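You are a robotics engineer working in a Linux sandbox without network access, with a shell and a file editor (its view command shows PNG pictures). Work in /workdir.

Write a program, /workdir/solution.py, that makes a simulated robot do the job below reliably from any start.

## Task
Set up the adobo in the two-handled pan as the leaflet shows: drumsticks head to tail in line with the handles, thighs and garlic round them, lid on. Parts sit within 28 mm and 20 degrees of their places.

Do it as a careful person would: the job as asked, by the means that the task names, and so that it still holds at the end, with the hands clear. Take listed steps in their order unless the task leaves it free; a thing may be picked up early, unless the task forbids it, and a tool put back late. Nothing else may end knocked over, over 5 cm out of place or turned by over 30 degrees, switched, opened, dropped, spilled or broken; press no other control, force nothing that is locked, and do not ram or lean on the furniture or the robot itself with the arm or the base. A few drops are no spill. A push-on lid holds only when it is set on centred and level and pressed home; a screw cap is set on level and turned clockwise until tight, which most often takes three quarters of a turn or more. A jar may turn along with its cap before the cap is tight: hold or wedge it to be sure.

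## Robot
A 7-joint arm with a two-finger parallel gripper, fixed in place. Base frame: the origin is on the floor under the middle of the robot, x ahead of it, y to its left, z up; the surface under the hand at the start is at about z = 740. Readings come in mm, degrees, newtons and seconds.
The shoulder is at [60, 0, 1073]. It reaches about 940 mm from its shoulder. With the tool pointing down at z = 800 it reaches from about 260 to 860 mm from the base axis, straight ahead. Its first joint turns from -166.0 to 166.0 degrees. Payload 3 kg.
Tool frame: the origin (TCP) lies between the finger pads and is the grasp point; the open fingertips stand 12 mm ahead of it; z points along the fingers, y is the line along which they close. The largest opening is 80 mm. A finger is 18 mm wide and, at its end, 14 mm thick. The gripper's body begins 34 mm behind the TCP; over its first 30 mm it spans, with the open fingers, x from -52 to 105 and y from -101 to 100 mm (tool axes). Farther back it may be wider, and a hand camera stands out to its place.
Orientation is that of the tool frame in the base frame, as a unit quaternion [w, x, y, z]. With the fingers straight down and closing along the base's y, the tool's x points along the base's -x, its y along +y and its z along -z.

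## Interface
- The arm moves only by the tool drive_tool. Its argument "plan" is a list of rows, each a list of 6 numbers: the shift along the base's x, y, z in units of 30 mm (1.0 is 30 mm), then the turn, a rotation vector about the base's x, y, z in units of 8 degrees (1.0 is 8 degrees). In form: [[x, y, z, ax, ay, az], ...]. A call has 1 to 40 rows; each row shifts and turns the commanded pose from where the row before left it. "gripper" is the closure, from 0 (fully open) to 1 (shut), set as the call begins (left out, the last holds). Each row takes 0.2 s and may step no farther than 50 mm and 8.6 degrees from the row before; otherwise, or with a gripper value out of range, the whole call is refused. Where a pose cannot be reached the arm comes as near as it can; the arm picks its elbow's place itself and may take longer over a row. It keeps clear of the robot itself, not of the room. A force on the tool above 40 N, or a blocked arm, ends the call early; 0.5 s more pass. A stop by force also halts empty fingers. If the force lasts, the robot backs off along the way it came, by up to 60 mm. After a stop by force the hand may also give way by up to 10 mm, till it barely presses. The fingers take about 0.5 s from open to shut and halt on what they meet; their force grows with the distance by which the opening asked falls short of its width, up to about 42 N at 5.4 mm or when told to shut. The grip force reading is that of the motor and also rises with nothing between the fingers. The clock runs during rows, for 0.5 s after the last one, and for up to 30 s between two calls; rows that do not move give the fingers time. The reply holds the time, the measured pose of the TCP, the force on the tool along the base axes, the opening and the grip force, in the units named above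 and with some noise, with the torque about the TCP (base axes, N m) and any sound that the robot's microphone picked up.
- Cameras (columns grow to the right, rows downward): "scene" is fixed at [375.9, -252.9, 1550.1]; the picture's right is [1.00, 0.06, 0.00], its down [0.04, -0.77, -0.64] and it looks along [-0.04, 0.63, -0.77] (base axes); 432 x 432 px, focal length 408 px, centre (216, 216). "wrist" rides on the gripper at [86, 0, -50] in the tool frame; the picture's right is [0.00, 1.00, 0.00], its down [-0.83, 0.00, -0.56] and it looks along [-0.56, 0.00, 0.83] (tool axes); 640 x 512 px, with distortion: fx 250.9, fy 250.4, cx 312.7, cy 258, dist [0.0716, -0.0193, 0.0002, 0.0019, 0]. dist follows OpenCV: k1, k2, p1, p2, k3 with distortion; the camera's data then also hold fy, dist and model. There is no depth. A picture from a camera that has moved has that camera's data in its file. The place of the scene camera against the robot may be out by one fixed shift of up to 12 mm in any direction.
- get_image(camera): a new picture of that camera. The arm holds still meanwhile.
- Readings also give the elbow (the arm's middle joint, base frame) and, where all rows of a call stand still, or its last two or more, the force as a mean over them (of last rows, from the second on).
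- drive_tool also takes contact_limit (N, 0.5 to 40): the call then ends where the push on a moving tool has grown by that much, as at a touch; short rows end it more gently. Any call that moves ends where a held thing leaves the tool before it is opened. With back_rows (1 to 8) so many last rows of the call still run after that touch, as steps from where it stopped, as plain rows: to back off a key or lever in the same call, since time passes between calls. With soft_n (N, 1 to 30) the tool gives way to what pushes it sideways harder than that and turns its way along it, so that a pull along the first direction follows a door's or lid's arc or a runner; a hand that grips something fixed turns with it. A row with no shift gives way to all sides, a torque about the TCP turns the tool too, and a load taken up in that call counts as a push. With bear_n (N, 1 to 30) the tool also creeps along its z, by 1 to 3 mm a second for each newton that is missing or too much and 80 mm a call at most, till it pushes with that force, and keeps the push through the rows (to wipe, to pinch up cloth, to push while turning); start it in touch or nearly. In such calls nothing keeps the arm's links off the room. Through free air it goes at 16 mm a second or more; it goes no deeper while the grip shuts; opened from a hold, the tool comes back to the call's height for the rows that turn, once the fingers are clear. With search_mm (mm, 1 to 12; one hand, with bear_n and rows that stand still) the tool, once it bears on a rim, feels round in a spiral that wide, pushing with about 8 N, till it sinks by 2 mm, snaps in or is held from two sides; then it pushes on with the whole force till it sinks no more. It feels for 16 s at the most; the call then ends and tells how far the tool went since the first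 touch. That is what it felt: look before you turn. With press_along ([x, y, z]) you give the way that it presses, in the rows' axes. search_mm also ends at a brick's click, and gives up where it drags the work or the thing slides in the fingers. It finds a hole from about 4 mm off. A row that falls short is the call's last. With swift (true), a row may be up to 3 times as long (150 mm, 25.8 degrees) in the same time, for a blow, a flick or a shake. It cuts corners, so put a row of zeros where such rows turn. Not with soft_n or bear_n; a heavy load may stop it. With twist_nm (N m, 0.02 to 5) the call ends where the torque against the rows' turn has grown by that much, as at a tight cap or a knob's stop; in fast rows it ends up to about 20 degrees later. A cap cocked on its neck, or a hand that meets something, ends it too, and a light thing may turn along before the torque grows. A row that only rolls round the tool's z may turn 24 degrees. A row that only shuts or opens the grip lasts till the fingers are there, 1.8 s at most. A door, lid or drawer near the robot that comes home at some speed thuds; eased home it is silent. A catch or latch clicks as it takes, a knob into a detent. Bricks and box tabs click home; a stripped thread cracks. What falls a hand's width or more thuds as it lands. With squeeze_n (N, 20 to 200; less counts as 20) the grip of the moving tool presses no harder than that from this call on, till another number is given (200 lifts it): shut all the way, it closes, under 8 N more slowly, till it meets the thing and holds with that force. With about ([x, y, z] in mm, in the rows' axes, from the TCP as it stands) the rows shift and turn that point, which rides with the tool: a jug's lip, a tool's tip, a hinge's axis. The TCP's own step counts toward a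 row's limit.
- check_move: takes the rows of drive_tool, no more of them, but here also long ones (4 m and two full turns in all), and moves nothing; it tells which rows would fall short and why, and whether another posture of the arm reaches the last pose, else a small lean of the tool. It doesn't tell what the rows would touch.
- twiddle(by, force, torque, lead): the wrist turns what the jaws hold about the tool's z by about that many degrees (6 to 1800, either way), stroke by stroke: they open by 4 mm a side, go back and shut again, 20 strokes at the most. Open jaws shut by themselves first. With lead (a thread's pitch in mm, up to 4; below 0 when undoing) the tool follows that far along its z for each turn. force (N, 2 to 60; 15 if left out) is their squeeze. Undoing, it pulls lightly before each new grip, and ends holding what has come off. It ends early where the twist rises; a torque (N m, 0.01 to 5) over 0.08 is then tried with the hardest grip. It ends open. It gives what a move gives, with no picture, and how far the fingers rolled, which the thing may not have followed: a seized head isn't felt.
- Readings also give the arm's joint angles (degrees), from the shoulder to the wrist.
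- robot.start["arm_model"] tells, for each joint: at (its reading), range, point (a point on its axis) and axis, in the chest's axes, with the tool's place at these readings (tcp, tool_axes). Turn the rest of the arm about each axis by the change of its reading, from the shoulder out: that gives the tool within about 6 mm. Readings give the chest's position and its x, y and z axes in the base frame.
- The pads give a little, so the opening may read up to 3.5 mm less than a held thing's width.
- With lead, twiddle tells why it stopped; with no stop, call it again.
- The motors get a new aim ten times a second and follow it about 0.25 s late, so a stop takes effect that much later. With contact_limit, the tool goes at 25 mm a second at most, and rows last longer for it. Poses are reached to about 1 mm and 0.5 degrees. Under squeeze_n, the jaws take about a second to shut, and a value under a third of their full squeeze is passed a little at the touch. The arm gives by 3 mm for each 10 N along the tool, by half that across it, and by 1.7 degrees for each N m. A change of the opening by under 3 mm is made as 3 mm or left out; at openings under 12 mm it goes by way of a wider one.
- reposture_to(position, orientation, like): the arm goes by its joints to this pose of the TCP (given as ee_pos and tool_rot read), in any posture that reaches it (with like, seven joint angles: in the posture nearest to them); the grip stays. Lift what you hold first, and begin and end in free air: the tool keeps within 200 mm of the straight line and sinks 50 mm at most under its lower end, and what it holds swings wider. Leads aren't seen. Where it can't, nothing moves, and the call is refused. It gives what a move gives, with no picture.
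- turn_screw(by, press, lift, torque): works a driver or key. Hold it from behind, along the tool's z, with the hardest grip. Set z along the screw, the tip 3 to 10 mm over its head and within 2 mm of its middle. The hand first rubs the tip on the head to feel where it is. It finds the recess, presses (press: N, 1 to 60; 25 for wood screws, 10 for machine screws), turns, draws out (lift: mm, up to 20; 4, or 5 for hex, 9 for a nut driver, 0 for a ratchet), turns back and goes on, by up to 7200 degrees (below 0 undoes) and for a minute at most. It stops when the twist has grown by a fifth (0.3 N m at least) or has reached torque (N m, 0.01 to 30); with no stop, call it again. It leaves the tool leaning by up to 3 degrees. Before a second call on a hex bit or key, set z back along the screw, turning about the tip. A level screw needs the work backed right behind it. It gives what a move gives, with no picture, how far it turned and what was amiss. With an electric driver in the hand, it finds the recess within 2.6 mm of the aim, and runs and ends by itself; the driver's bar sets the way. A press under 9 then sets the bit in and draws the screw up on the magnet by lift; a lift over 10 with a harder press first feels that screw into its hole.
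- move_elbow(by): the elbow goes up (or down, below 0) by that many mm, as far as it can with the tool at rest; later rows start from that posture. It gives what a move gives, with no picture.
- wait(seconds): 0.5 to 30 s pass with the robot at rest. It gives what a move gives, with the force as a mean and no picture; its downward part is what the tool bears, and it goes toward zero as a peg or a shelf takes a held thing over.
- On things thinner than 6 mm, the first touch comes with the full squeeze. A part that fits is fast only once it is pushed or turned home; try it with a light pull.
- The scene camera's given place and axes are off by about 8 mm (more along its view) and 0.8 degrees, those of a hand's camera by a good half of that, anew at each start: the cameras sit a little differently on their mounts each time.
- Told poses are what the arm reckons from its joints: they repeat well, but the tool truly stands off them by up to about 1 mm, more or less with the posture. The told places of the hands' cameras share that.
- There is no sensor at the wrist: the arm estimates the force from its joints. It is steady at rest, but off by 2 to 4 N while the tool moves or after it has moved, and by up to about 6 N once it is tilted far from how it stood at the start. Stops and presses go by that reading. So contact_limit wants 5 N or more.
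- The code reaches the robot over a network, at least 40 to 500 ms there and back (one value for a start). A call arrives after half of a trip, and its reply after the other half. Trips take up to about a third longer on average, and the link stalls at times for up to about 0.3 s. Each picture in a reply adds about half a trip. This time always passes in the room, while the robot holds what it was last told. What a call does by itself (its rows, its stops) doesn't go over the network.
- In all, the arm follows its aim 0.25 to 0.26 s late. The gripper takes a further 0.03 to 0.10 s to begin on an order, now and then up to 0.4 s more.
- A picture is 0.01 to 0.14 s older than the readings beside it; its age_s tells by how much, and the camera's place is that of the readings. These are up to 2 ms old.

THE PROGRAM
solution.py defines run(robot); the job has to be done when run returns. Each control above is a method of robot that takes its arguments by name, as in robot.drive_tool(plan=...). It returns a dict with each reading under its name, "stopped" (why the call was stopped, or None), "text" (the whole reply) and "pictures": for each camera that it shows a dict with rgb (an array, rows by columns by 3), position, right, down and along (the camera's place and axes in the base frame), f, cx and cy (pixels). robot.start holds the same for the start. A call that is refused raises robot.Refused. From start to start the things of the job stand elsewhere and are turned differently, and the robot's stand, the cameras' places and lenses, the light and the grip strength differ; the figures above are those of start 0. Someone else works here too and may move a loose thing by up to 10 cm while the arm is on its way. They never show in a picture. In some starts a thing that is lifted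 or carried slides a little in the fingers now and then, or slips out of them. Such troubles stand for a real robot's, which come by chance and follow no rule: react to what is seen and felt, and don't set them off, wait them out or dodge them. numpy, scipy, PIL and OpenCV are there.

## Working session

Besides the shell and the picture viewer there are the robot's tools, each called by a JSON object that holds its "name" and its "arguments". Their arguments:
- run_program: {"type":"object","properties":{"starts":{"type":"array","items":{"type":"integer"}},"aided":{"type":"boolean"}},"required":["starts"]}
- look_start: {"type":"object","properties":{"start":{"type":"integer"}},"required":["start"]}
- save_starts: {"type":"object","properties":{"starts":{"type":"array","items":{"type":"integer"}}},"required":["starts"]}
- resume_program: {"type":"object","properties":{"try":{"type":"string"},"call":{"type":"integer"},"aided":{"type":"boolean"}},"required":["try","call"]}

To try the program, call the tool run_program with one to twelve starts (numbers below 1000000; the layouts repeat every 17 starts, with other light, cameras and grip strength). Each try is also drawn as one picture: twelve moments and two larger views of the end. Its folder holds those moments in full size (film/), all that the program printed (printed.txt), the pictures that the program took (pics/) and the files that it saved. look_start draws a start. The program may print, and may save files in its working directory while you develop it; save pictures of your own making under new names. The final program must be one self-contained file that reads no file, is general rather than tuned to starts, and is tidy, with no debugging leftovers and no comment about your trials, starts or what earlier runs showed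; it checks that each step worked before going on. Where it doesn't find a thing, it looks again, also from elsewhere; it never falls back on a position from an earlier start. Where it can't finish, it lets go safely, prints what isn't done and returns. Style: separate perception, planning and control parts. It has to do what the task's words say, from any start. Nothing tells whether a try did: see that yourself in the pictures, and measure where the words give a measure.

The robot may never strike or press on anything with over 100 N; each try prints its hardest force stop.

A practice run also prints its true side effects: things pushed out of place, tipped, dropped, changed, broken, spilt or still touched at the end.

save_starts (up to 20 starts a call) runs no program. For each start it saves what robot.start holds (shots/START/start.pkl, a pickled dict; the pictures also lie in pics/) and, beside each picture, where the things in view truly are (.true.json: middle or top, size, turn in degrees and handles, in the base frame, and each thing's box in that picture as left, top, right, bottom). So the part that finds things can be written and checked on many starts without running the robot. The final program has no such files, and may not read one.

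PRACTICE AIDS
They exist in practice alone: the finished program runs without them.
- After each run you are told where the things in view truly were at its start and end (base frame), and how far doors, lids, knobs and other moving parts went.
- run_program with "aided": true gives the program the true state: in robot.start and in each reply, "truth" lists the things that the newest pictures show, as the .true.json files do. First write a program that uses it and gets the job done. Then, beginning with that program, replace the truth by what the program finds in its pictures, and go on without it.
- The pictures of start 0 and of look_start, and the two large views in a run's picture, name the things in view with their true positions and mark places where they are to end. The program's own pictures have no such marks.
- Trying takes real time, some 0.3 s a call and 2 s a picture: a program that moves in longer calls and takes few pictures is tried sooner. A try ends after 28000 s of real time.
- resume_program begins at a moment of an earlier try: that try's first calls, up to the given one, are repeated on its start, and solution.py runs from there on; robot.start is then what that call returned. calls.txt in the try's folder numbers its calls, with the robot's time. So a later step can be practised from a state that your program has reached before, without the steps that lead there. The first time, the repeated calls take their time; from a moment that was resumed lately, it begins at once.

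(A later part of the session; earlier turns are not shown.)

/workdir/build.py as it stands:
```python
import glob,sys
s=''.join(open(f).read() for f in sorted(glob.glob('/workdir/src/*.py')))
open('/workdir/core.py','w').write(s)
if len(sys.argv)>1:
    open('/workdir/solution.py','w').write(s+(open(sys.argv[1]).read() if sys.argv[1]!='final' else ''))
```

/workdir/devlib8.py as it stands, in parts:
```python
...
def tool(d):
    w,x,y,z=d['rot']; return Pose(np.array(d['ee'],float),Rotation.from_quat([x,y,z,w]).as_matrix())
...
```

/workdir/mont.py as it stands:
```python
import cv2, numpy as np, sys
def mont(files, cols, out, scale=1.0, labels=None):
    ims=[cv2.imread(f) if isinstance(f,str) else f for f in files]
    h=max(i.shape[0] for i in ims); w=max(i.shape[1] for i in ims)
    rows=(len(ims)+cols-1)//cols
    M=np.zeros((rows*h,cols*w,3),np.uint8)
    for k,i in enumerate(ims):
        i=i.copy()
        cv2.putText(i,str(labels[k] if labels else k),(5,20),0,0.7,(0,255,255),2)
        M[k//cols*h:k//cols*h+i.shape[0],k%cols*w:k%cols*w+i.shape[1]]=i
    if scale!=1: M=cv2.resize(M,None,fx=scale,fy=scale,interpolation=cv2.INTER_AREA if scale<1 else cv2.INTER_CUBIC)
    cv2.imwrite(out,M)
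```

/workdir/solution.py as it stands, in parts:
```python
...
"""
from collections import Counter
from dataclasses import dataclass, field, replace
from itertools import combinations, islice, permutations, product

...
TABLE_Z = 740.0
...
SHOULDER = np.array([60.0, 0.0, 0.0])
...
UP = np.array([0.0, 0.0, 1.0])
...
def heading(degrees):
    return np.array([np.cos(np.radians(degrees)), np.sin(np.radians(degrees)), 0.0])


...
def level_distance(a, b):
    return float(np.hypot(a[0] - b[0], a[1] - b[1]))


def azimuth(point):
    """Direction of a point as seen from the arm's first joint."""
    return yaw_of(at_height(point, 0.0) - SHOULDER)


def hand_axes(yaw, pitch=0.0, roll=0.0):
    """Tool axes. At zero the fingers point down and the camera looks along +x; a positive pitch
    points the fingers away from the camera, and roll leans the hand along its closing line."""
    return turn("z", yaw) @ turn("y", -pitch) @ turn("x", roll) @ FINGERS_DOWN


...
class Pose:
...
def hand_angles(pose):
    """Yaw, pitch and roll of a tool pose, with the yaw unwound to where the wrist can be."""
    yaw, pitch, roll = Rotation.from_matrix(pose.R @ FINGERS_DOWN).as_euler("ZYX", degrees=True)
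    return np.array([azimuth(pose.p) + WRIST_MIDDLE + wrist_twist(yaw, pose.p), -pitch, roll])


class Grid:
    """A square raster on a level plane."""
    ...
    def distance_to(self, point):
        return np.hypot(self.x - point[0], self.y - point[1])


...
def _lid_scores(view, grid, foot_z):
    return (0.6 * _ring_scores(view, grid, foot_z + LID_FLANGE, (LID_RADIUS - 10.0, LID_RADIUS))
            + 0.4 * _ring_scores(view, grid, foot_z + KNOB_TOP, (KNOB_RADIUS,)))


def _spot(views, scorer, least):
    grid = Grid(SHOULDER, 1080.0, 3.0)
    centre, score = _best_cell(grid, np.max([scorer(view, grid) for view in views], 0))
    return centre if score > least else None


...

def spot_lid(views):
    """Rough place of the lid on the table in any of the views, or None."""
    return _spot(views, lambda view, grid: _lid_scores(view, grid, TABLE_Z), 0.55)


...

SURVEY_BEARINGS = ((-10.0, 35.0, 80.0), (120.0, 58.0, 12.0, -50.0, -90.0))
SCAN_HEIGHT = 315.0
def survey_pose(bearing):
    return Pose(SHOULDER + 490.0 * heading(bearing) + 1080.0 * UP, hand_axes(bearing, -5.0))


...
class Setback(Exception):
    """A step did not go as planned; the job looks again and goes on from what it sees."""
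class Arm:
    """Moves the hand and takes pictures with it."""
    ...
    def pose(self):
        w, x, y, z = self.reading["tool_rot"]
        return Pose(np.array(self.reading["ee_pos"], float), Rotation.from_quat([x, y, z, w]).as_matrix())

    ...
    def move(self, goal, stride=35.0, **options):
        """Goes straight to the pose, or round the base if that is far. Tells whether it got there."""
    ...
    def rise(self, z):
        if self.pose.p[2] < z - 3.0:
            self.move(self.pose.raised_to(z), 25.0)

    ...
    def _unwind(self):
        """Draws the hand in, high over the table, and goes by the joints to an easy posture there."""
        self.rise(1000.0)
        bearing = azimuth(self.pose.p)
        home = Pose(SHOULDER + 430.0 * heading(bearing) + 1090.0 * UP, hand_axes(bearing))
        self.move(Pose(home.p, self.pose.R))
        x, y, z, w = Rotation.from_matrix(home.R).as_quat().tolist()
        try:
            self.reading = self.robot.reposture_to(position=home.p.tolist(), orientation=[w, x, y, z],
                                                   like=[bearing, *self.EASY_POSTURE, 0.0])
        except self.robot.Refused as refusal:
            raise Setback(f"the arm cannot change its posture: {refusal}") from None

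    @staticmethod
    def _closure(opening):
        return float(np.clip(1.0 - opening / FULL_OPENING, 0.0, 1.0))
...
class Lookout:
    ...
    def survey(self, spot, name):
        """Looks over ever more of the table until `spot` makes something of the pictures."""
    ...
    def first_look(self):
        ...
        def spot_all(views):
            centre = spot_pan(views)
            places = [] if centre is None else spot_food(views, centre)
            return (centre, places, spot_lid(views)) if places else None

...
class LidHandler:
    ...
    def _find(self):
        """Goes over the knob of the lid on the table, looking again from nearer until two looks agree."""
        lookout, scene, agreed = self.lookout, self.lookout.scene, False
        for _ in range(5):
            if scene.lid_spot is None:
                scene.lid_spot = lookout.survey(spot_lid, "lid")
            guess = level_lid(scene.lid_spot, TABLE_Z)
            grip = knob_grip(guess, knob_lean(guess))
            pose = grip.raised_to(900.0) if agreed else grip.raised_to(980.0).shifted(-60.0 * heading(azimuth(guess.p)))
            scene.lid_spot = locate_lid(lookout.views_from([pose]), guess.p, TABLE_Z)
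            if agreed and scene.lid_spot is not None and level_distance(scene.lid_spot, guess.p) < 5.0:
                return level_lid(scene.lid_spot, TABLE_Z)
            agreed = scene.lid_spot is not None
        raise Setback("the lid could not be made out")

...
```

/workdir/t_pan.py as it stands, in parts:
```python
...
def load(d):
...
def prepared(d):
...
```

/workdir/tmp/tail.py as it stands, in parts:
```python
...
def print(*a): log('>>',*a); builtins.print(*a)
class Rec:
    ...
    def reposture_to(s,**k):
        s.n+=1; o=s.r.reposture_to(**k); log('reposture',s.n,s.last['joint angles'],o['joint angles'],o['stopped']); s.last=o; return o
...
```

View /workdir/runs/023_start117/film.png

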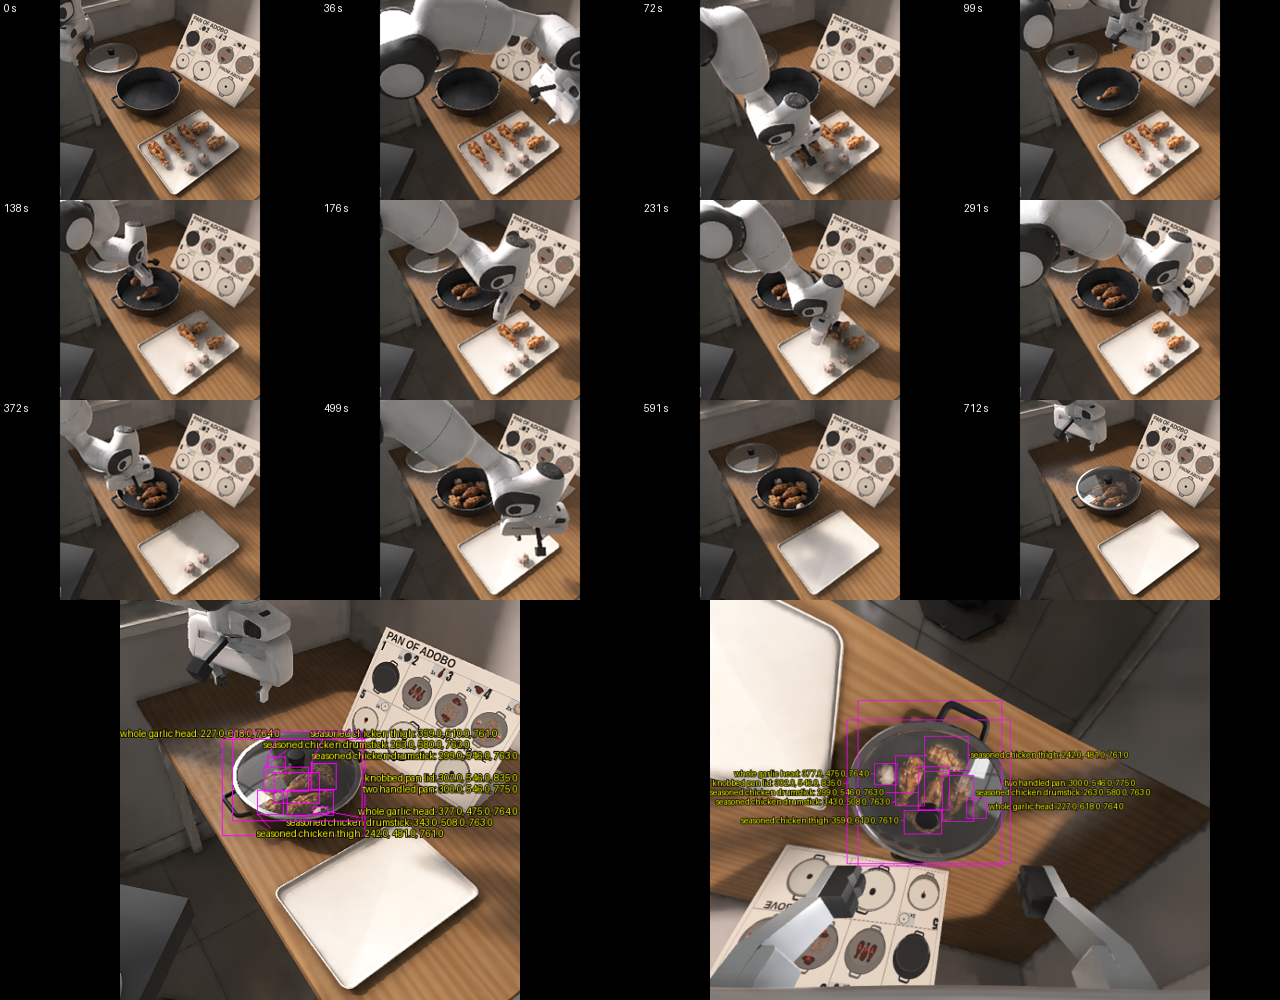

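```bash
cd /workdir; sed -n '/^def survey_pose/,/^def viewpoint/p' solution.py; cat > t_lid.py <<'EOF'
from t_pan import *
from mont import mont
d='runs/023_start117'
vs,pan,scans,place=prepared(d)
raw=load(d)
g=S.Grid(S.SHOULDER,1080.0,3.0); lid=np.array([13,809,0.])
ims=[];lab=[]
for v,r in zip(vs,raw):
    if abs(v.tool.p[2]-vs[0].tool.p[2])<3 and abs(S.level_distance(v.tool.p,S.SHOULDER)-S.level_distance(vs[0].tool.p,S.SHOULDER))<5:
        out=[]
        for w in (r,v):
            sc=S._lid_scores(w,g,S.TABLE_Z); near=g.distance_to(lid)<25
            out+=[sc[near].max(),sc[g.distance_to(lid)>40].max()]
        print(v.k,'bearing %.0f'%S.azimuth(v.tool.p),'raw lid %.2f other %.2f | calibrated lid %.2f other %.2f'%tuple(out))
        if out[0]>0.3: ims.append(v.rgb[...,::-1]); lab.append(v.k)
mont(ims[:6],3,'tmp/m117.png',0.8,labels=lab)
EOF
python3 t_lid.py
```

```text
def survey_pose(bearing):
    return Pose(SHOULDER + 490.0 * heading(bearing) + 1080.0 * UP, hand_axes(bearing, -5.0))


def viewpoint(target, height=310.0, offset=(0.0, 0.0), yaw_offset=0.0, slant=0.0):
2 bearing 80 raw lid 0.46 other 0.32 | calibrated lid 0.47 other 0.29
5 bearing 35 raw lid 0.00 other 0.30 | calibrated lid 0.00 other 0.31
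7 bearing -10 raw lid 0.00 other 0.35 | calibrated lid 0.00 other 0.34
224 bearing 80 raw lid 0.48 other 0.44 | calibrated lid 0.47 other 0.44
227 bearing 35 raw lid 0.00 other 0.51 | calibrated lid 0.00 other 0.51
229 bearing -10 raw lid 0.00 other 0.26 | calibrated lid 0.00 other 0.26
231 bearing -90 raw lid 0.00 other 0.35 | calibrated lid 0.00 other 0.34
235 bearing -50 raw lid 0.00 other 0.32 | calibrated lid 0.00 other 0.32
237 bearing 12 raw lid 0.00 other 0.38 | calibrated lid 0.00 other 0.36
239 bearing 58 raw lid 0.73 other 0.48 | calibrated lid 0.74 other 0.48
258 bearing 80 raw lid 0.47 other 0.45 | calibrated lid 0.47 other 0.45
260 bearing 35 raw lid 0.00 other 0.51 | calibrated lid 0.00 other 0.51
262 bearing -10 raw lid 0.00 other 0.27 | calibrated lid 0.00 other 0.27
266 bearing -90 raw lid 0.00 other 0.35 | calibrated lid 0.00 other 0.34
268 bearing -50 raw lid 0.00 other 0.33 | calibrated lid 0.00 other 0.33
270 bearing 12 raw lid 0.00 other 0.38 | calibrated lid 0.00 other 0.35
272 bearing 58 raw lid 0.73 other 0.49 | calibrated lid 0.73 other 0.49
275 bearing 120 raw lid 0.71 other 0.29 | calibrated lid 0.71 other 0.36
```

View /workdir/tmp/m117.png

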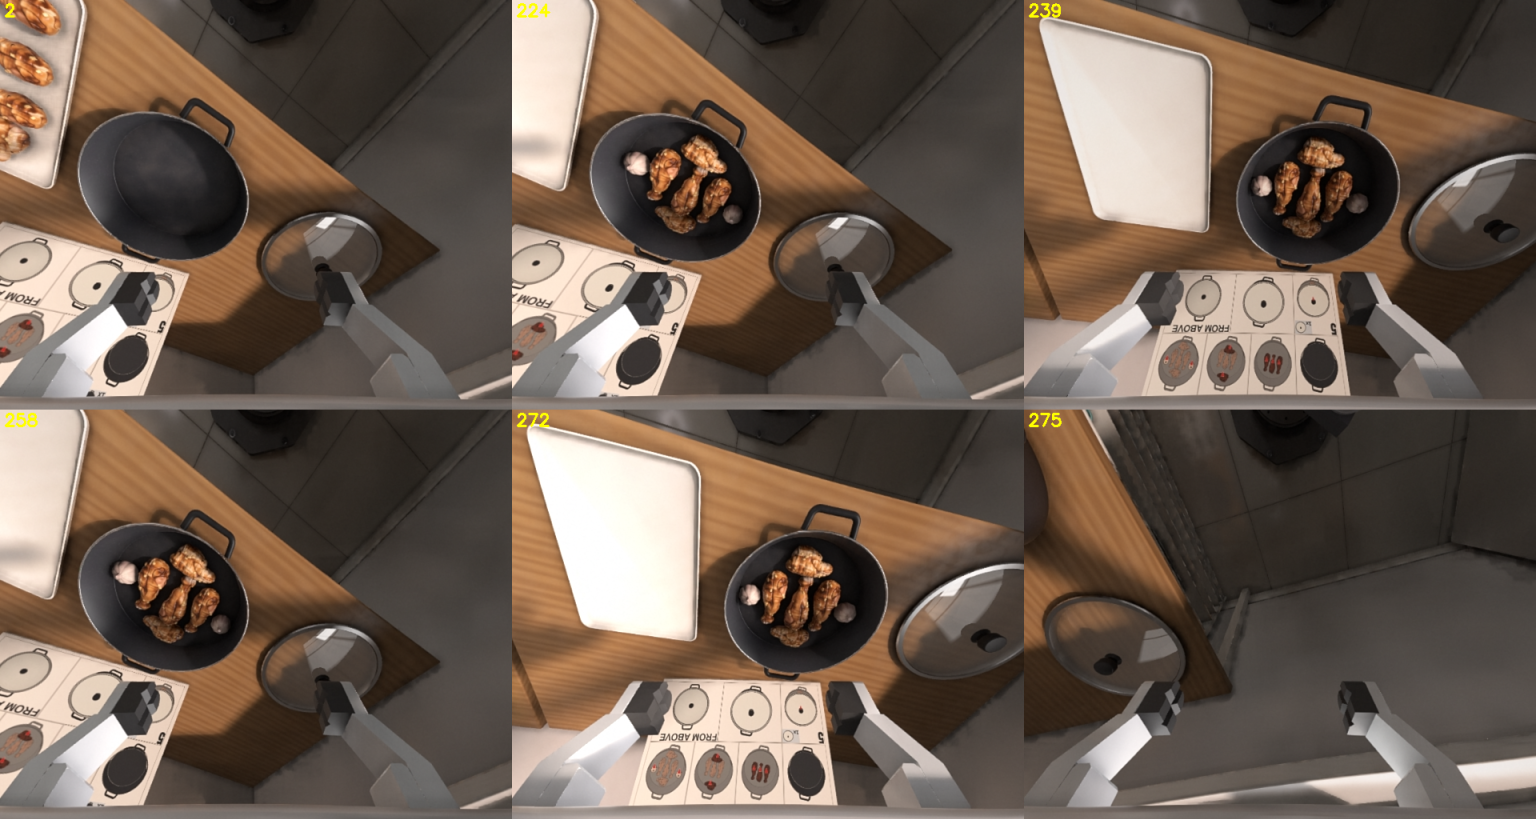

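```bash
cd /workdir; cp solution.py sol_023.py
cat > tmp/probe_tail.py <<'EOF'


def run(robot):
    arm = Arm(robot)
    print(robot.start.keys())
    robot.start.setdefault("x", 0)
    arm.reading = robot.wait(seconds=0.5)
    def show(tag):
        print(tag, np.round(arm.pose.p), "az %.0f" % azimuth(arm.pose.p), np.round(hand_angles(arm.pose)), arm.reading["joint angles"], arm.reading["stopped"], "|", arm.reading["text"][:330].replace("\n", " ") if tag == "moved" else "")
    show("start")
    print(arm.move(survey_pose(120.0), 42.0)); show("moved")
    try:
        arm._unwind()
    except Setback as s:
        print(s)
    show("unwound")
    for bearing in (azimuth(arm.pose.p), 90.0, 60.0, 35.0):
        home = Pose(SHOULDER + 430.0 * heading(bearing) + 1090.0 * UP, hand_axes(bearing))
        x, y, z, w = Rotation.from_matrix(home.R).as_quat().tolist()
        try:
            arm.reading = robot.reposture_to(position=home.p.tolist(), orientation=[w, x, y, z], like=[bearing, *Arm.EASY_POSTURE, 0.0])
            show("reposture %.0f" % bearing)
            break
        except robot.Refused as r:
            print(bearing, r)
    print(arm.move(survey_pose(120.0), 42.0)); show("moved")
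EOF
cat sol_023.py tmp/probe_tail.py > solution.py
```

```text
(no output)
```

{"name": "resume_program", "arguments": {"try": "023_start117", "call": 204}}

```text
start 117: the program ran to its end; ended at 602 s after 7 calls; force stops 0; side effects: none; picture: runs/024_start117/film.png
truly, at the start (base frame, mm): two handled pan middle [300.0, 546.0, 775.0], turned -43.0 degrees; seasoned chicken drumstick middle [418.0, 240.0, 763.0], turned -42.0 degrees; seasoned chicken drumstick middle [468.0, 294.0, 763.0], turned -42.0 degrees; seasoned chicken drumstick middle [518.0, 349.0, 763.0], turned -42.0 degrees; seasoned chicken thigh middle [560.0, 409.0, 761.0], turned 48.0 degrees; whole garlic head middle [539.0, 213.0, 764.0], turned 46.0 degrees; seasoned chicken thigh middle [627.0, 348.0, 761.0], turned 48.0 degrees; whole garlic head middle [586.0, 259.0, 764.0], turned 24.0 degrees; knobbed pan lid middle [13.0, 809.0, 771.0], turned -8.0 degrees
truly, at the end (base frame, mm): two handled pan middle [300.0, 546.0, 775.0], turned -43.0 degrees; seasoned chicken drumstick middle [299.0, 546.0, 763.0], turned -133.0 degrees; seasoned chicken drumstick middle [263.0, 580.0, 763.0], turned 48.0 degrees; seasoned chicken drumstick middle [343.0, 508.0, 763.0], turned 48.0 degrees; seasoned chicken thigh middle [359.0, 610.0, 761.0], turned -44.0 degrees; whole garlic head middle [227.0, 618.0, 764.0], turned 62.0 degrees; seasoned chicken thigh middle [242.0, 481.0, 761.0], turned 137.0 degrees; whole garlic head middle [377.0, 475.0, 764.0], turned 41.0 degrees; knobbed pan lid middle [13.0, 809.0, 771.0], turned -8.0 degrees
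dict_keys(['stopped', 'text', 't', 'ee_pos', 'tool_rot', 'wrist_force', 'wrist_torque', 'grip_width', 'grasp_force', 'joint angles', 'elbow', 'chest position', 'chest axes', 'taken', 'pictures', 'arm_model'])
start [ 319.  416. 1080.] az 58 [58. -5.  0.] [-14.3, -20.5, 66.6, 124.1, 19.3, 70.6, -15.3] None | 
False
moved [-176.  426. 1080.] az 119 [119.  -5.  -0.] [137.7, -8.3, -17.9, 125.3, -3.0, 67.6, 2.3] None | t: 592.5 ee_pos: [-175.5, 426.5, 1079.6] tool_rot: [0.02, 0.861, -0.507, 0.039] wrist_force: [-0.9, 0.1, -1.0] wrist_torque: [-0.01, -0.03, -0.1] grip_width: 79.7 grasp_force: 0.1 joint angles: [137.7, -8.3, -17.9, 125.3, -3.0, 67.6, 2.3] elbow: [53.0, 41.0, 1397.0] out of reach, approached as far as the arm can: row 14 (row 14:
the arm cannot change its posture: it found no way there; nothing moved
unwound [-148.  376. 1090.] az 119 [119.  -5.  -0.] [147.9, -20.7, -26.5, 134.4, -9.5, 69.5, 8.1] None | 
118.9030865578547 it found no way there; nothing moved
reposture 90 [  60.  430. 1090.] az 90 [90. -0.  0.] [87.9, -21.1, 1.9, 138.0, 0.9, 63.3, -0.5] None | 
True
moved [-185.  424. 1080.] az 120 [120.  -5.  -0.] [150.0, -8.7, -28.8, 125.1, -4.5, 67.2, 3.5] None | t: 601.7 ee_pos: [-185.2, 424.0, 1079.9] tool_rot: [0.019, 0.866, -0.499, 0.035] wrist_force: [-0.4, -0.2, -0.2] wrist_torque: [0.1, -0.06, 0.05] grip_width: 79.7 grasp_force: 0.1 joint angles: [150.0, -8.7, -28.8, 125.1, -4.5, 67.2, 3.5] elbow: [59.0, 46.1, 1396.1] joints allow a turn about the tool's z of: [0.0, -210.0] chest
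```

```bash
cd /workdir; python3 - <<'EOF'
import glob
def sub(old,new):
    hits=[f for f in glob.glob('src/*.py') if old in open(f).read()]
    assert len(hits)==1,(hits,old)
    s=open(hits[0]).read(); assert s.count(old)==1
    open(hits[0],'w').write(s.replace(old,new)); print(hits[0])
sub('SURVEY_BEARINGS = ((-10.0, 35.0, 80.0), (120.0, 58.0, 12.0, -50.0, -90.0))',
    'SURVEY_BEARINGS = ((-10.0, 35.0, 80.0), (58.0,), (12.0,), (105.0,), (-50.0,), (-90.0,))')
sub('''        """Draws the hand in, high over the table, and goes by the joints to an easy posture there."""
        self.rise(1000.0)
        bearing = azimuth(self.pose.p)
        home = Pose(SHOULDER + 430.0 * heading(bearing) + 1090.0 * UP, hand_axes(bearing))
        self.move(Pose(home.p, self.pose.R))
        x, y, z, w = Rotation.from_matrix(home.R).as_quat().tolist()
        try:
            self.reading = self.robot.reposture_to(position=home.p.tolist(), orientation=[w, x, y, z],
                                                   like=[bearing, *self.EASY_POSTURE, 0.0])
        except self.robot.Refused as refusal:
            raise Setback(f"the arm cannot change its posture: {refusal}") from None
''','''        """Draws the hand in, high over the table, and goes by the joints to an easy posture there
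        or, failing that, more to the front."""
        self.rise(1000.0)
        bearings = azimuth(self.pose.p) * np.array([1.0, 0.7, 0.4])
        homes = [SHOULDER + 430.0 * heading(bearing) + 1090.0 * UP for bearing in bearings]
        self.move(Pose(homes[0], self.pose.R))
        for home, bearing in zip(homes, bearings.tolist()):
            x, y, z, w = Rotation.from_matrix(hand_axes(bearing)).as_quat().tolist()
            with suppress(self.robot.Refused):
                self.reading = self.robot.reposture_to(position=home.tolist(), orientation=[w, x, y, z],
                                                       like=[bearing, *self.EASY_POSTURE, 0.0])
                return
        raise Setback("the arm cannot change its posture")
''')
sub('from collections import Counter\n','from collections import Counter\nfrom contextlib import suppress\n')
sub('''def spot_lid(views):
    """Rough place of the lid on the table in any of the views, or None."""
    return _spot(views, lambda view, grid: _lid_scores(view, grid, TABLE_Z), 0.55)
''','''def spot_lid(views, pan_centre):
    """Rough place of the lid on the table beside the pan in any of the views, or None."""
    return _spot(views, lambda view, grid: _lid_scores(view, grid, TABLE_Z) * (grid.distance_to(pan_centre) > 220), 0.55)
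''')
sub('spot_lid(views)) if places','spot_lid(views, centre)) if places')
sub('lookout.survey(spot_lid, "lid")','lookout.survey(lambda views: spot_lid(views, scene.pan.p), "lid")')
sub('''    return _spot(views, lambda view, grid: _lid_scores(view, grid, TABLE_Z) * (grid.distance_to(pan_centre) > 220), 0.55)
''','''    def scorer(view, grid):
        return _lid_scores(view, grid, TABLE_Z) * (grid.distance_to(pan_centre) > 220.0)

    return _spot(views, scorer, 0.55)
''')
EOF
python3 build.py final; diff sol_023.py solution.py; awk 'length>120' solution.py | wc -l; grep -n "spot_lid" solution.py
python3 - <<'EOF'
from mont import mont
import glob,os
f=sorted(glob.glob('runs/023_start123/pics/*_wrist.png'))
sel=f[-16:-3:1][:12]
mont(sel,4,'tmp/m123.png',0.5,labels=[os.path.basename(x)[:3] for x in sel])
EOF
```

```text
src/50_viewplan.py
src/60_arm.py
src/10_base.py
src/35_cookware.py
src/65_lookout.py
src/68_handling.py
src/35_cookware.py
10a11
> from contextlib import suppress
581,583c582,587
< def spot_lid(views):
<     """Rough place of the lid on the table in any of the views, or None."""
<     return _spot(views, lambda view, grid: _lid_scores(view, grid, TABLE_Z), 0.55)
---
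> def spot_lid(views, pan_centre):
>     """Rough place of the lid on the table beside the pan in any of the views, or None."""
>     def scorer(view, grid):
>         return _lid_scores(view, grid, TABLE_Z) * (grid.distance_to(pan_centre) > 220.0)
> 
>     return _spot(views, scorer, 0.55)
1085c1089
< SURVEY_BEARINGS = ((-10.0, 35.0, 80.0), (120.0, 58.0, 12.0, -50.0, -90.0))
---
> SURVEY_BEARINGS = ((-10.0, 35.0, 80.0), (58.0,), (12.0,), (105.0,), (-50.0,), (-90.0,))
1690c1694,1695
<         """Draws the hand in, high over the table, and goes by the joints to an easy posture there."""
---
>         """Draws the hand in, high over the table, and goes by the joints to an easy posture there
>         or, failing that, more to the front."""
1692,1700c1697,1706
<         bearing = azimuth(self.pose.p)
<         home = Pose(SHOULDER + 430.0 * heading(bearing) + 1090.0 * UP, hand_axes(bearing))
<         self.move(Pose(home.p, self.pose.R))
<         x, y, z, w = Rotation.from_matrix(home.R).as_quat().tolist()
<         try:
<             self.reading = self.robot.reposture_to(position=home.p.tolist(), orientation=[w, x, y, z],
<                                                    like=[bearing, *self.EASY_POSTURE, 0.0])
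<         except self.robot.Refused as refusal:
<             raise Setback(f"the arm cannot change its posture: {refusal}") from None
---
>         bearings = azimuth(self.pose.p) * np.array([1.0, 0.7, 0.4])
>         homes = [SHOULDER + 430.0 * heading(bearing) + 1090.0 * UP for bearing in bearings]
>         self.move(Pose(homes[0], self.pose.R))
>         for home, bearing in zip(homes, bearings.tolist()):
>             x, y, z, w = Rotation.from_matrix(hand_axes(bearing)).as_quat().tolist()
>             with suppress(self.robot.Refused):
>                 self.reading = self.robot.reposture_to(position=home.tolist(), orientation=[w, x, y, z],
>                                                        like=[bearing, *self.EASY_POSTURE, 0.0])
>                 return
>         raise Setback("the arm cannot change its posture")
1762c1768
<             return (centre, places, spot_lid(views)) if places else None
---
>             return (centre, places, spot_lid(views, centre)) if places else None
1946c1952
<                 scene.lid_spot = lookout.survey(spot_lid, "lid")
---
>                 scene.lid_spot = lookout.survey(lambda views: spot_lid(views, scene.pan.p), "lid")
0
582:def spot_lid(views, pan_centre):
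1768:            return (centre, places, spot_lid(views, centre)) if places else None
1952:                scene.lid_spot = lookout.survey(lambda views: spot_lid(views, scene.pan.p), "lid")
```

View /workdir/tmp/m123.png

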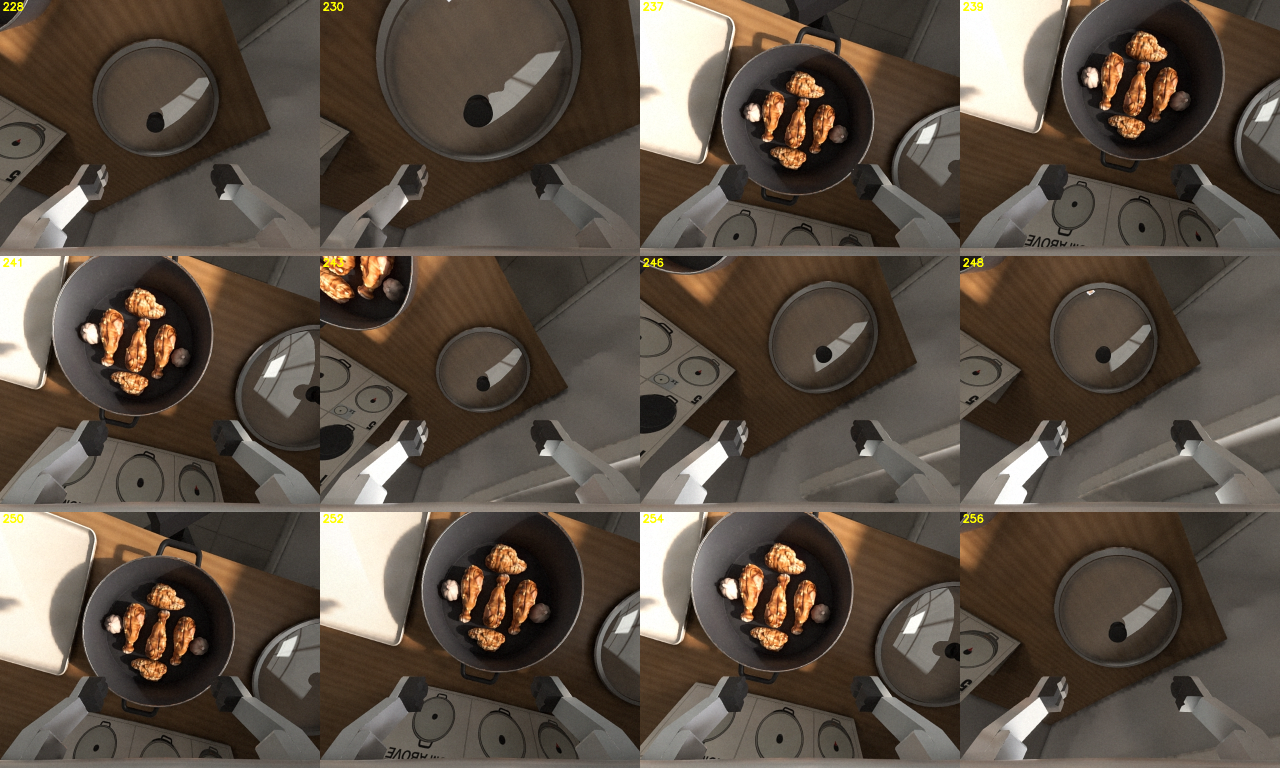

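{"name": "run_program", "arguments": {"starts": [117,124,125,126,127,128,129,130,131,132,133,134]}}

```text
start 117: the program ran to its end; ended at 580 s after 218 calls; force stops 0; side effects: none; picture: runs/025_start117/film.png
truly, at the start (base frame, mm): two handled pan middle [300.0, 546.0, 775.0], turned -43.0 degrees; seasoned chicken drumstick middle [418.0, 240.0, 763.0], turned -42.0 degrees; seasoned chicken drumstick middle [468.0, 294.0, 763.0], turned -42.0 degrees; seasoned chicken drumstick middle [518.0, 349.0, 763.0], turned -42.0 degrees; seasoned chicken thigh middle [560.0, 409.0, 761.0], turned 48.0 degrees; whole garlic head middle [539.0, 213.0, 764.0], turned 46.0 degrees; seasoned chicken thigh middle [627.0, 348.0, 761.0], turned 48.0 degrees; whole garlic head middle [586.0, 259.0, 764.0], turned 24.0 degrees; knobbed pan lid middle [13.0, 809.0, 771.0], turned -8.0 degrees
truly, at the end (base frame, mm): two handled pan middle [300.0, 546.0, 775.0], turned -43.0 degrees; seasoned chicken drumstick middle [300.0, 547.0, 763.0], turned -135.0 degrees; seasoned chicken drumstick middle [262.0, 582.0, 763.0], turned 48.0 degrees; seasoned chicken drumstick middle [345.0, 503.0, 763.0], turned 50.0 degrees; seasoned chicken thigh middle [363.0, 611.0, 761.0], turned -42.0 degrees; whole garlic head middle [227.0, 617.0, 764.0], turned 63.0 degrees; seasoned chicken thigh middle [243.0, 483.0, 761.0], turned 138.0 degrees; whole garlic head middle [377.0, 475.0, 764.0], turned 56.0 degrees; knobbed pan lid middle [302.0, 547.0, 835.0], turned -35.0 degrees
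The adobo is laid out and the lid is on.

start 124: the program ran to its end; ended at 497 s after 210 calls; force stops 0; side effects: none; picture: runs/025_start124/film.png
truly, at the start (base frame, mm): two handled pan middle [320.0, 527.0, 775.0], turned 139.0 degrees; seasoned chicken drumstick middle [431.0, 251.0, 763.0], turned -52.0 degrees; seasoned chicken drumstick middle [489.0, 297.0, 763.0], turned -52.0 degrees; seasoned chicken drumstick middle [547.0, 342.0, 763.0], turned -52.0 degrees; seasoned chicken thigh middle [599.0, 395.0, 761.0], turned 38.0 degrees; whole garlic head middle [506.0, 173.0, 764.0], turned -52.0 degrees; seasoned chicken thigh middle [654.0, 324.0, 761.0], turned 38.0 degrees; whole garlic head middle [576.0, 228.0, 764.0], turned -52.0 degrees; knobbed pan lid middle [28.0, 798.0, 771.0], turned -178.0 degrees; white enamel tray middle [548.0, 298.0, 747.0], turned -52.0 degrees
truly, at the end (base frame, mm): two handled pan middle [320.0, 527.0, 775.0], turned 139.0 degrees; seasoned chicken drumstick middle [319.0, 527.0, 763.0], turned -131.0 degrees; seasoned chicken drumstick middle [275.0, 568.0, 763.0], turned 50.0 degrees; seasoned chicken drumstick middle [365.0, 487.0, 763.0], turned 49.0 degrees; seasoned chicken thigh middle [375.0, 593.0, 761.0], turned -42.0 degrees; whole garlic head middle [242.0, 595.0, 764.0], turned -33.0 degrees; seasoned chicken thigh middle [262.0, 459.0, 761.0], turned 142.0 degrees; whole garlic head middle [397.0, 459.0, 764.0], turned -18.0 degrees; knobbed pan lid middle [320.0, 528.0, 835.0], turned 154.0 degrees
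The adobo is laid out and the lid is on.

start 125: the program ran to its end; ended at 503 s after 210 calls; force stops 0; side effects: none; picture: runs/025_start125/film.png
truly, at the start (base frame, mm): two handled pan middle [286.0, 431.0, 775.0], turned -42.0 degrees; seasoned chicken drumstick middle [395.0, 163.0, 763.0], turned -47.0 degrees; seasoned chicken drumstick middle [449.0, 213.0, 763.0], turned -47.0 degrees; seasoned chicken drumstick middle [504.0, 263.0, 763.0], turned -47.0 degrees; seasoned chicken thigh middle [551.0, 319.0, 761.0], turned 43.0 degrees; whole garlic head middle [478.0, 70.0, 764.0], turned -121.0 degrees; seasoned chicken thigh middle [612.0, 253.0, 761.0], turned 43.0 degrees; whole garlic head middle [542.0, 152.0, 764.0], turned -47.0 degrees; knobbed pan lid middle [4.0, 691.0, 771.0], turned -121.0 degrees
truly, at the end (base frame, mm): two handled pan middle [286.0, 431.0, 775.0], turned -42.0 degrees; seasoned chicken drumstick middle [288.0, 430.0, 763.0], turned -132.0 degrees; seasoned chicken drumstick middle [243.0, 471.0, 763.0], turned 50.0 degrees; seasoned chicken drumstick middle [332.0, 389.0, 763.0], turned 48.0 degrees; seasoned chicken thigh middle [348.0, 499.0, 761.0], turned -40.0 degrees; whole garlic head middle [365.0, 361.0, 764.0], turned 92.0 degrees; seasoned chicken thigh middle [228.0, 363.0, 761.0], turned 139.0 degrees; whole garlic head middle [212.0, 499.0, 764.0], turned 76.0 degrees; knobbed pan lid middle [288.0, 431.0, 835.0], turned -153.0 degrees; adobo leaflet middle [487.0, 721.0, 873.0], turned -50.0 degrees
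The adobo is laid out and the lid is on.

start 126: the program ran to its end; ended at 494 s after 210 calls; force stops 0; side effects: none; picture: runs/025_start126/film.png
truly, at the start (base frame, mm): two handled pan middle [389.0, 526.0, 775.0], turned -46.0 degrees; seasoned chicken drumstick middle [513.0, 247.0, 763.0], turned -40.0 degrees; seasoned chicken drumstick middle [561.0, 304.0, 763.0], turned -40.0 degrees; seasoned chicken drumstick middle [608.0, 361.0, 763.0], turned -40.0 degrees; seasoned chicken thigh middle [648.0, 422.0, 761.0], turned 50.0 degrees; whole garlic head middle [579.0, 167.0, 764.0], turned 160.0 degrees; seasoned chicken thigh middle [717.0, 365.0, 761.0], turned 50.0 degrees; whole garlic head middle [660.0, 255.0, 764.0], turned -40.0 degrees; knobbed pan lid middle [98.0, 808.0, 771.0], turned -136.0 degrees
truly, at the end (base frame, mm): two handled pan middle [389.0, 526.0, 775.0], turned -46.0 degrees; seasoned chicken drumstick middle [390.0, 528.0, 763.0], turned -135.0 degrees; seasoned chicken drumstick middle [350.0, 567.0, 763.0], turned 45.0 degrees; seasoned chicken drumstick middle [432.0, 480.0, 763.0], turned 45.0 degrees; seasoned chicken thigh middle [455.0, 588.0, 761.0], turned -47.0 degrees; whole garlic head middle [319.0, 600.0, 764.0], turned -141.0 degrees; seasoned chicken thigh middle [332.0, 463.0, 761.0], turned 137.0 degrees; whole garlic head middle [464.0, 449.0, 764.0], turned -11.0 degrees; knobbed pan lid middle [390.0, 525.0, 835.0], turned -165.0 degrees
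The adobo is laid out and the lid is on.

start 127: the program ran to its end; ended at 484 s after 210 calls; force stops 0; side effects: none; picture: runs/025_start127/film.png
truly, at the start (base frame, mm): two handled pan middle [360.0, 421.0, 775.0], turned -44.0 degrees; seasoned chicken drumstick middle [469.0, 149.0, 763.0], turned -44.0 degrees; seasoned chicken drumstick middle [521.0, 202.0, 763.0], turned -44.0 degrees; seasoned chicken drumstick middle [572.0, 255.0, 763.0], turned -44.0 degrees; seasoned chicken thigh middle [616.0, 314.0, 761.0], turned 46.0 degrees; whole garlic head middle [568.0, 84.0, 764.0], turned -82.0 degrees; seasoned chicken thigh middle [681.0, 252.0, 761.0], turned 46.0 degrees; whole garlic head middle [617.0, 147.0, 764.0], turned -44.0 degrees; knobbed pan lid middle [73.0, 664.0, 771.0], turned -164.0 degrees
truly, at the end (base frame, mm): two handled pan middle [360.0, 421.0, 775.0], turned -44.0 degrees; seasoned chicken drumstick middle [360.0, 422.0, 763.0], turned -133.0 degrees; seasoned chicken drumstick middle [318.0, 461.0, 763.0], turned 47.0 degrees; seasoned chicken drumstick middle [400.0, 382.0, 763.0], turned 47.0 degrees; seasoned chicken thigh middle [423.0, 486.0, 761.0], turned -41.0 degrees; whole garlic head middle [287.0, 491.0, 764.0], turned 54.0 degrees; seasoned chicken thigh middle [297.0, 355.0, 761.0], turned 135.0 degrees; whole garlic head middle [435.0, 348.0, 764.0], turned 77.0 degrees; knobbed pan lid middle [360.0, 421.0, 835.0], turned 162.0 degrees
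The adobo is laid out and the lid is on.

start 128: the program ran to its end; ended at 490 s after 209 calls; force stops 0; side effects: none; picture: runs/025_start128/film.png
truly, at the start (base frame, mm): two handled pan middle [315.0, 547.0, 775.0], turned -49.0 degrees; seasoned chicken drumstick middle [401.0, 243.0, 763.0], turned -43.0 degrees; seasoned chicken drumstick middle [452.0, 297.0, 763.0], turned -43.0 degrees; seasoned chicken drumstick middle [503.0, 351.0, 763.0], turned -43.0 degrees; seasoned chicken thigh middle [546.0, 410.0, 761.0], turned 47.0 degrees; whole garlic head middle [506.0, 193.0, 764.0], turned -15.0 degrees; seasoned chicken thigh middle [611.0, 348.0, 761.0], turned 47.0 degrees; whole garlic head middle [549.0, 242.0, 764.0], turned -43.0 degrees; knobbed pan lid middle [84.0, 816.0, 771.0], turned 135.0 degrees; white enamel tray middle [510.0, 306.0, 747.0], turned -43.0 degrees
truly, at the end (base frame, mm): two handled pan middle [315.0, 547.0, 775.0], turned -49.0 degrees; seasoned chicken drumstick middle [312.0, 547.0, 763.0], turned -139.0 degrees; seasoned chicken drumstick middle [277.0, 590.0, 763.0], turned 43.0 degrees; seasoned chicken drumstick middle [355.0, 503.0, 763.0], turned 43.0 degrees; seasoned chicken thigh middle [383.0, 607.0, 761.0], turned -48.0 degrees; whole garlic head middle [245.0, 628.0, 764.0], turned -3.0 degrees; seasoned chicken thigh middle [243.0, 488.0, 761.0], turned 133.0 degrees; whole garlic head middle [381.0, 472.0, 764.0], turned -19.0 degrees; knobbed pan lid middle [314.0, 548.0, 835.0], turned 112.0 degrees
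The adobo is laid out and the lid is on.

start 129: the program ran to its end; ended at 526 s after 211 calls; force stops 0; side effects: none; picture: runs/025_start129/film.png
truly, at the start (base frame, mm): two handled pan middle [348.0, 600.0, 775.0], turned -46.0 degrees; seasoned chicken drumstick middle [446.0, 307.0, 763.0], turned -50.0 degrees; seasoned chicken drumstick middle [502.0, 354.0, 763.0], turned -50.0 degrees; seasoned chicken drumstick middle [559.0, 402.0, 763.0], turned -50.0 degrees; seasoned chicken thigh middle [609.0, 456.0, 761.0], turned 40.0 degrees; whole garlic head middle [523.0, 199.0, 764.0], turned 37.0 degrees; seasoned chicken thigh middle [667.0, 387.0, 761.0], turned 40.0 degrees; whole garlic head middle [592.0, 289.0, 764.0], turned -50.0 degrees; knobbed pan lid middle [82.0, 822.0, 771.0], turned -37.0 degrees; white enamel tray middle [561.0, 357.0, 747.0], turned -50.0 degrees
truly, at the end (base frame, mm): two handled pan middle [348.0, 600.0, 775.0], turned -46.0 degrees; seasoned chicken drumstick middle [350.0, 601.0, 763.0], turned -138.0 degrees; seasoned chicken drumstick middle [309.0, 638.0, 763.0], turned 45.0 degrees; seasoned chicken drumstick middle [389.0, 552.0, 763.0], turned 43.0 degrees; seasoned chicken thigh middle [417.0, 662.0, 761.0], turned -46.0 degrees; whole garlic head middle [419.0, 524.0, 764.0], turned 94.0 degrees; seasoned chicken thigh middle [288.0, 541.0, 761.0], turned 134.0 degrees; whole garlic head middle [277.0, 676.0, 764.0], turned -37.0 degrees; knobbed pan lid middle [350.0, 600.0, 835.0], turned -61.0 degrees
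The adobo is laid out and the lid is on.

start 130: the program ran to its end; ended at 563 s after 209 calls; force stops 0; side effects: none; picture: runs/025_start130/film.png
truly, at the start (base frame, mm): two handled pan middle [506.0, 193.0, 775.0], turned -92.0 degrees; seasoned chicken drumstick middle [385.0, -75.0, 763.0], turned -94.0 degrees; seasoned chicken drumstick middle [459.0, -80.0, 763.0], turned -94.0 degrees; seasoned chicken drumstick middle [533.0, -84.0, 763.0], turned -94.0 degrees; seasoned chicken thigh middle [606.0, -79.0, 761.0], turned -4.0 degrees; whole garlic head middle [389.0, -183.0, 764.0], turned -94.0 degrees; seasoned chicken thigh middle [600.0, -169.0, 761.0], turned -4.0 degrees; whole garlic head middle [504.0, -192.0, 764.0], turned -123.0 degrees; knobbed pan lid middle [479.0, 594.0, 771.0], turned -144.0 degrees; white enamel tray middle [503.0, -118.0, 747.0], turned -94.0 degrees; adobo leaflet middle [853.0, 154.0, 873.0], turned -84.0 degrees
truly, at the end (base frame, mm): two handled pan middle [506.0, 193.0, 775.0], turned -92.0 degrees; seasoned chicken drumstick middle [506.0, 194.0, 763.0], turned 177.0 degrees; seasoned chicken drumstick middle [508.0, 247.0, 763.0], turned 0.0 degrees; seasoned chicken drumstick middle [503.0, 131.0, 763.0], turned -1.0 degrees; seasoned chicken thigh middle [595.0, 189.0, 761.0], turned -93.0 degrees; whole garlic head middle [510.0, 296.0, 764.0], turned -65.0 degrees; seasoned chicken thigh middle [416.0, 196.0, 761.0], turned 86.0 degrees; whole garlic head middle [501.0, 86.0, 764.0], turned -96.0 degrees; knobbed pan lid middle [507.0, 192.0, 835.0], turned -175.0 degrees; adobo leaflet middle [853.0, 154.0, 873.0], turned -84.0 degrees
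The adobo is laid out and the lid is on.

start 131: the program ran to its end; ended at 502 s after 229 calls; force stops 0; side effects: none; picture: runs/025_start131/film.png
truly, at the start (base frame, mm): two handled pan middle [325.0, 410.0, 775.0], turned -40.0 degrees; seasoned chicken drumstick middle [421.0, 133.0, 763.0], turned -45.0 degrees; seasoned chicken drumstick middle [481.0, 189.0, 763.0], turned 131.0 degrees; seasoned chicken drumstick middle [526.0, 237.0, 763.0], turned -45.0 degrees; seasoned chicken thigh middle [572.0, 295.0, 761.0], turned 45.0 degrees; whole garlic head middle [490.0, 27.0, 764.0], turned 32.0 degrees; seasoned chicken thigh middle [635.0, 231.0, 761.0], turned 45.0 degrees; whole garlic head middle [569.0, 127.0, 764.0], turned -45.0 degrees; knobbed pan lid middle [33.0, 673.0, 771.0], turned -73.0 degrees; white enamel tray middle [532.0, 193.0, 747.0], turned -45.0 degrees
truly, at the end (base frame, mm): two handled pan middle [325.0, 410.0, 775.0], turned -40.0 degrees; seasoned chicken drumstick middle [321.0, 409.0, 763.0], turned -131.0 degrees; seasoned chicken drumstick middle [284.0, 447.0, 763.0], turned 49.0 degrees; seasoned chicken drumstick middle [370.0, 374.0, 763.0], turned 50.0 degrees; seasoned chicken thigh middle [380.0, 475.0, 761.0], turned -42.0 degrees; whole garlic head middle [406.0, 343.0, 764.0], turned 96.0 degrees; seasoned chicken thigh middle [266.0, 339.0, 761.0], turned 138.0 degrees; whole garlic head middle [247.0, 478.0, 764.0], turned 79.0 degrees; knobbed pan lid middle [325.0, 409.0, 835.0], turned -112.0 degrees; adobo leaflet middle [617.0, 597.0, 873.0], turned -36.0 degrees
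The adobo is laid out and the lid is on.

start 132: the program ran to its end; ended at 484 s after 207 calls; force stops 0; side effects: none; picture: runs/025_start132/film.png
truly, at the start (base frame, mm): two handled pan middle [608.0, 100.0, 775.0], turned -93.0 degrees; seasoned chicken drumstick middle [488.0, -194.0, 763.0], turned -89.0 degrees; seasoned chicken drumstick middle [562.0, -192.0, 763.0], turned -89.0 degrees; seasoned chicken drumstick middle [636.0, -190.0, 763.0], turned -89.0 degrees; seasoned chicken thigh middle [709.0, -179.0, 761.0], turned 1.0 degrees; whole garlic head middle [502.0, -301.0, 764.0], turned -89.0 degrees; seasoned chicken thigh middle [711.0, -269.0, 761.0], turned 1.0 degrees; whole garlic head middle [612.0, -295.0, 764.0], turned 85.0 degrees; knobbed pan lid middle [580.0, 498.0, 771.0], turned -117.0 degrees
truly, at the end (base frame, mm): two handled pan middle [608.0, 100.0, 775.0], turned -93.0 degrees; seasoned chicken drumstick middle [608.0, 102.0, 763.0], turned 178.0 degrees; seasoned chicken drumstick middle [612.0, 154.0, 763.0], turned -2.0 degrees; seasoned chicken drumstick middle [606.0, 41.0, 763.0], turned -6.0 degrees; seasoned chicken thigh middle [698.0, 95.0, 761.0], turned -92.0 degrees; whole garlic head middle [614.0, 204.0, 764.0], turned -62.0 degrees; seasoned chicken thigh middle [519.0, 105.0, 761.0], turned 86.0 degrees; whole garlic head middle [603.0, -3.0, 764.0], turned 97.0 degrees; knobbed pan lid middle [609.0, 100.0, 835.0], turned -150.0 degrees
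Looking again: the fingers did not close on the drumstick.
The adobo is laid out and the lid is on.

start 133: the program ran to its end; ended at 556 s after 235 calls; force stops 0; side effects: none; picture: runs/025_start133/film.png
truly, at the start (base frame, mm): two handled pan middle [404.0, 473.0, 775.0], turned -42.0 degrees; seasoned chicken drumstick middle [482.0, 189.0, 763.0], turned -46.0 degrees; seasoned chicken drumstick middle [535.0, 240.0, 763.0], turned -46.0 degrees; seasoned chicken drumstick middle [588.0, 292.0, 763.0], turned -46.0 degrees; seasoned chicken thigh middle [634.0, 350.0, 761.0], turned 44.0 degrees; whole garlic head middle [582.0, 101.0, 764.0], turned -142.0 degrees; seasoned chicken thigh middle [697.0, 286.0, 761.0], turned 44.0 degrees; whole garlic head middle [623.0, 155.0, 764.0], turned -158.0 degrees; knobbed pan lid middle [174.0, 739.0, 771.0], turned -135.0 degrees; white enamel tray middle [594.0, 248.0, 747.0], turned -46.0 degrees
truly, at the end (base frame, mm): two handled pan middle [404.0, 473.0, 775.0], turned -42.0 degrees; seasoned chicken drumstick middle [403.0, 473.0, 763.0], turned -132.0 degrees; seasoned chicken drumstick middle [359.0, 512.0, 763.0], turned 49.0 degrees; seasoned chicken drumstick middle [450.0, 432.0, 763.0], turned 48.0 degrees; seasoned chicken thigh middle [462.0, 539.0, 761.0], turned -42.0 degrees; whole garlic head middle [326.0, 539.0, 764.0], turned -153.0 degrees; seasoned chicken thigh middle [346.0, 407.0, 761.0], turned 140.0 degrees; whole garlic head middle [482.0, 402.0, 764.0], turned 10.0 degrees; knobbed pan lid middle [404.0, 474.0, 835.0], turned -166.0 degrees
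Looking again: the fingers did not close on the knob.
The adobo is laid out and the lid is on.

start 134: the program ran to its end; ended at 512 s after 224 calls; force stops 0; side effects: none; picture: runs/025_start134/film.png
truly, at the start (base frame, mm): two handled pan middle [300.0, 546.0, 775.0], turned -43.0 degrees; seasoned chicken drumstick middle [418.0, 240.0, 763.0], turned -42.0 degrees; seasoned chicken drumstick middle [468.0, 294.0, 763.0], turned -42.0 degrees; seasoned chicken drumstick middle [518.0, 349.0, 763.0], turned -42.0 degrees; seasoned chicken thigh middle [560.0, 409.0, 761.0], turned 48.0 degrees; whole garlic head middle [539.0, 213.0, 764.0], turned 46.0 degrees; seasoned chicken thigh middle [627.0, 348.0, 761.0], turned 48.0 degrees; whole garlic head middle [586.0, 259.0, 764.0], turned 24.0 degrees; knobbed pan lid middle [13.0, 809.0, 771.0], turned -8.0 degrees; white enamel tray middle [526.0, 305.0, 747.0], turned -42.0 degrees; adobo leaflet middle [589.0, 760.0, 873.0], turned -34.0 degrees
truly, at the end (base frame, mm): two handled pan middle [300.0, 546.0, 775.0], turned -43.0 degrees; seasoned chicken drumstick middle [301.0, 546.0, 763.0], turned -135.0 degrees; seasoned chicken drumstick middle [257.0, 586.0, 763.0], turned 47.0 degrees; seasoned chicken drumstick middle [345.0, 503.0, 763.0], turned 47.0 degrees; seasoned chicken thigh middle [363.0, 610.0, 761.0], turned -43.0 degrees; whole garlic head middle [226.0, 615.0, 764.0], turned 62.0 degrees; seasoned chicken thigh middle [243.0, 482.0, 761.0], turned 136.0 degrees; whole garlic head middle [374.0, 473.0, 764.0], turned 56.0 degrees; knobbed pan lid middle [301.0, 544.0, 835.0], turned -35.0 degrees
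The adobo is laid out and the lid is on.
```

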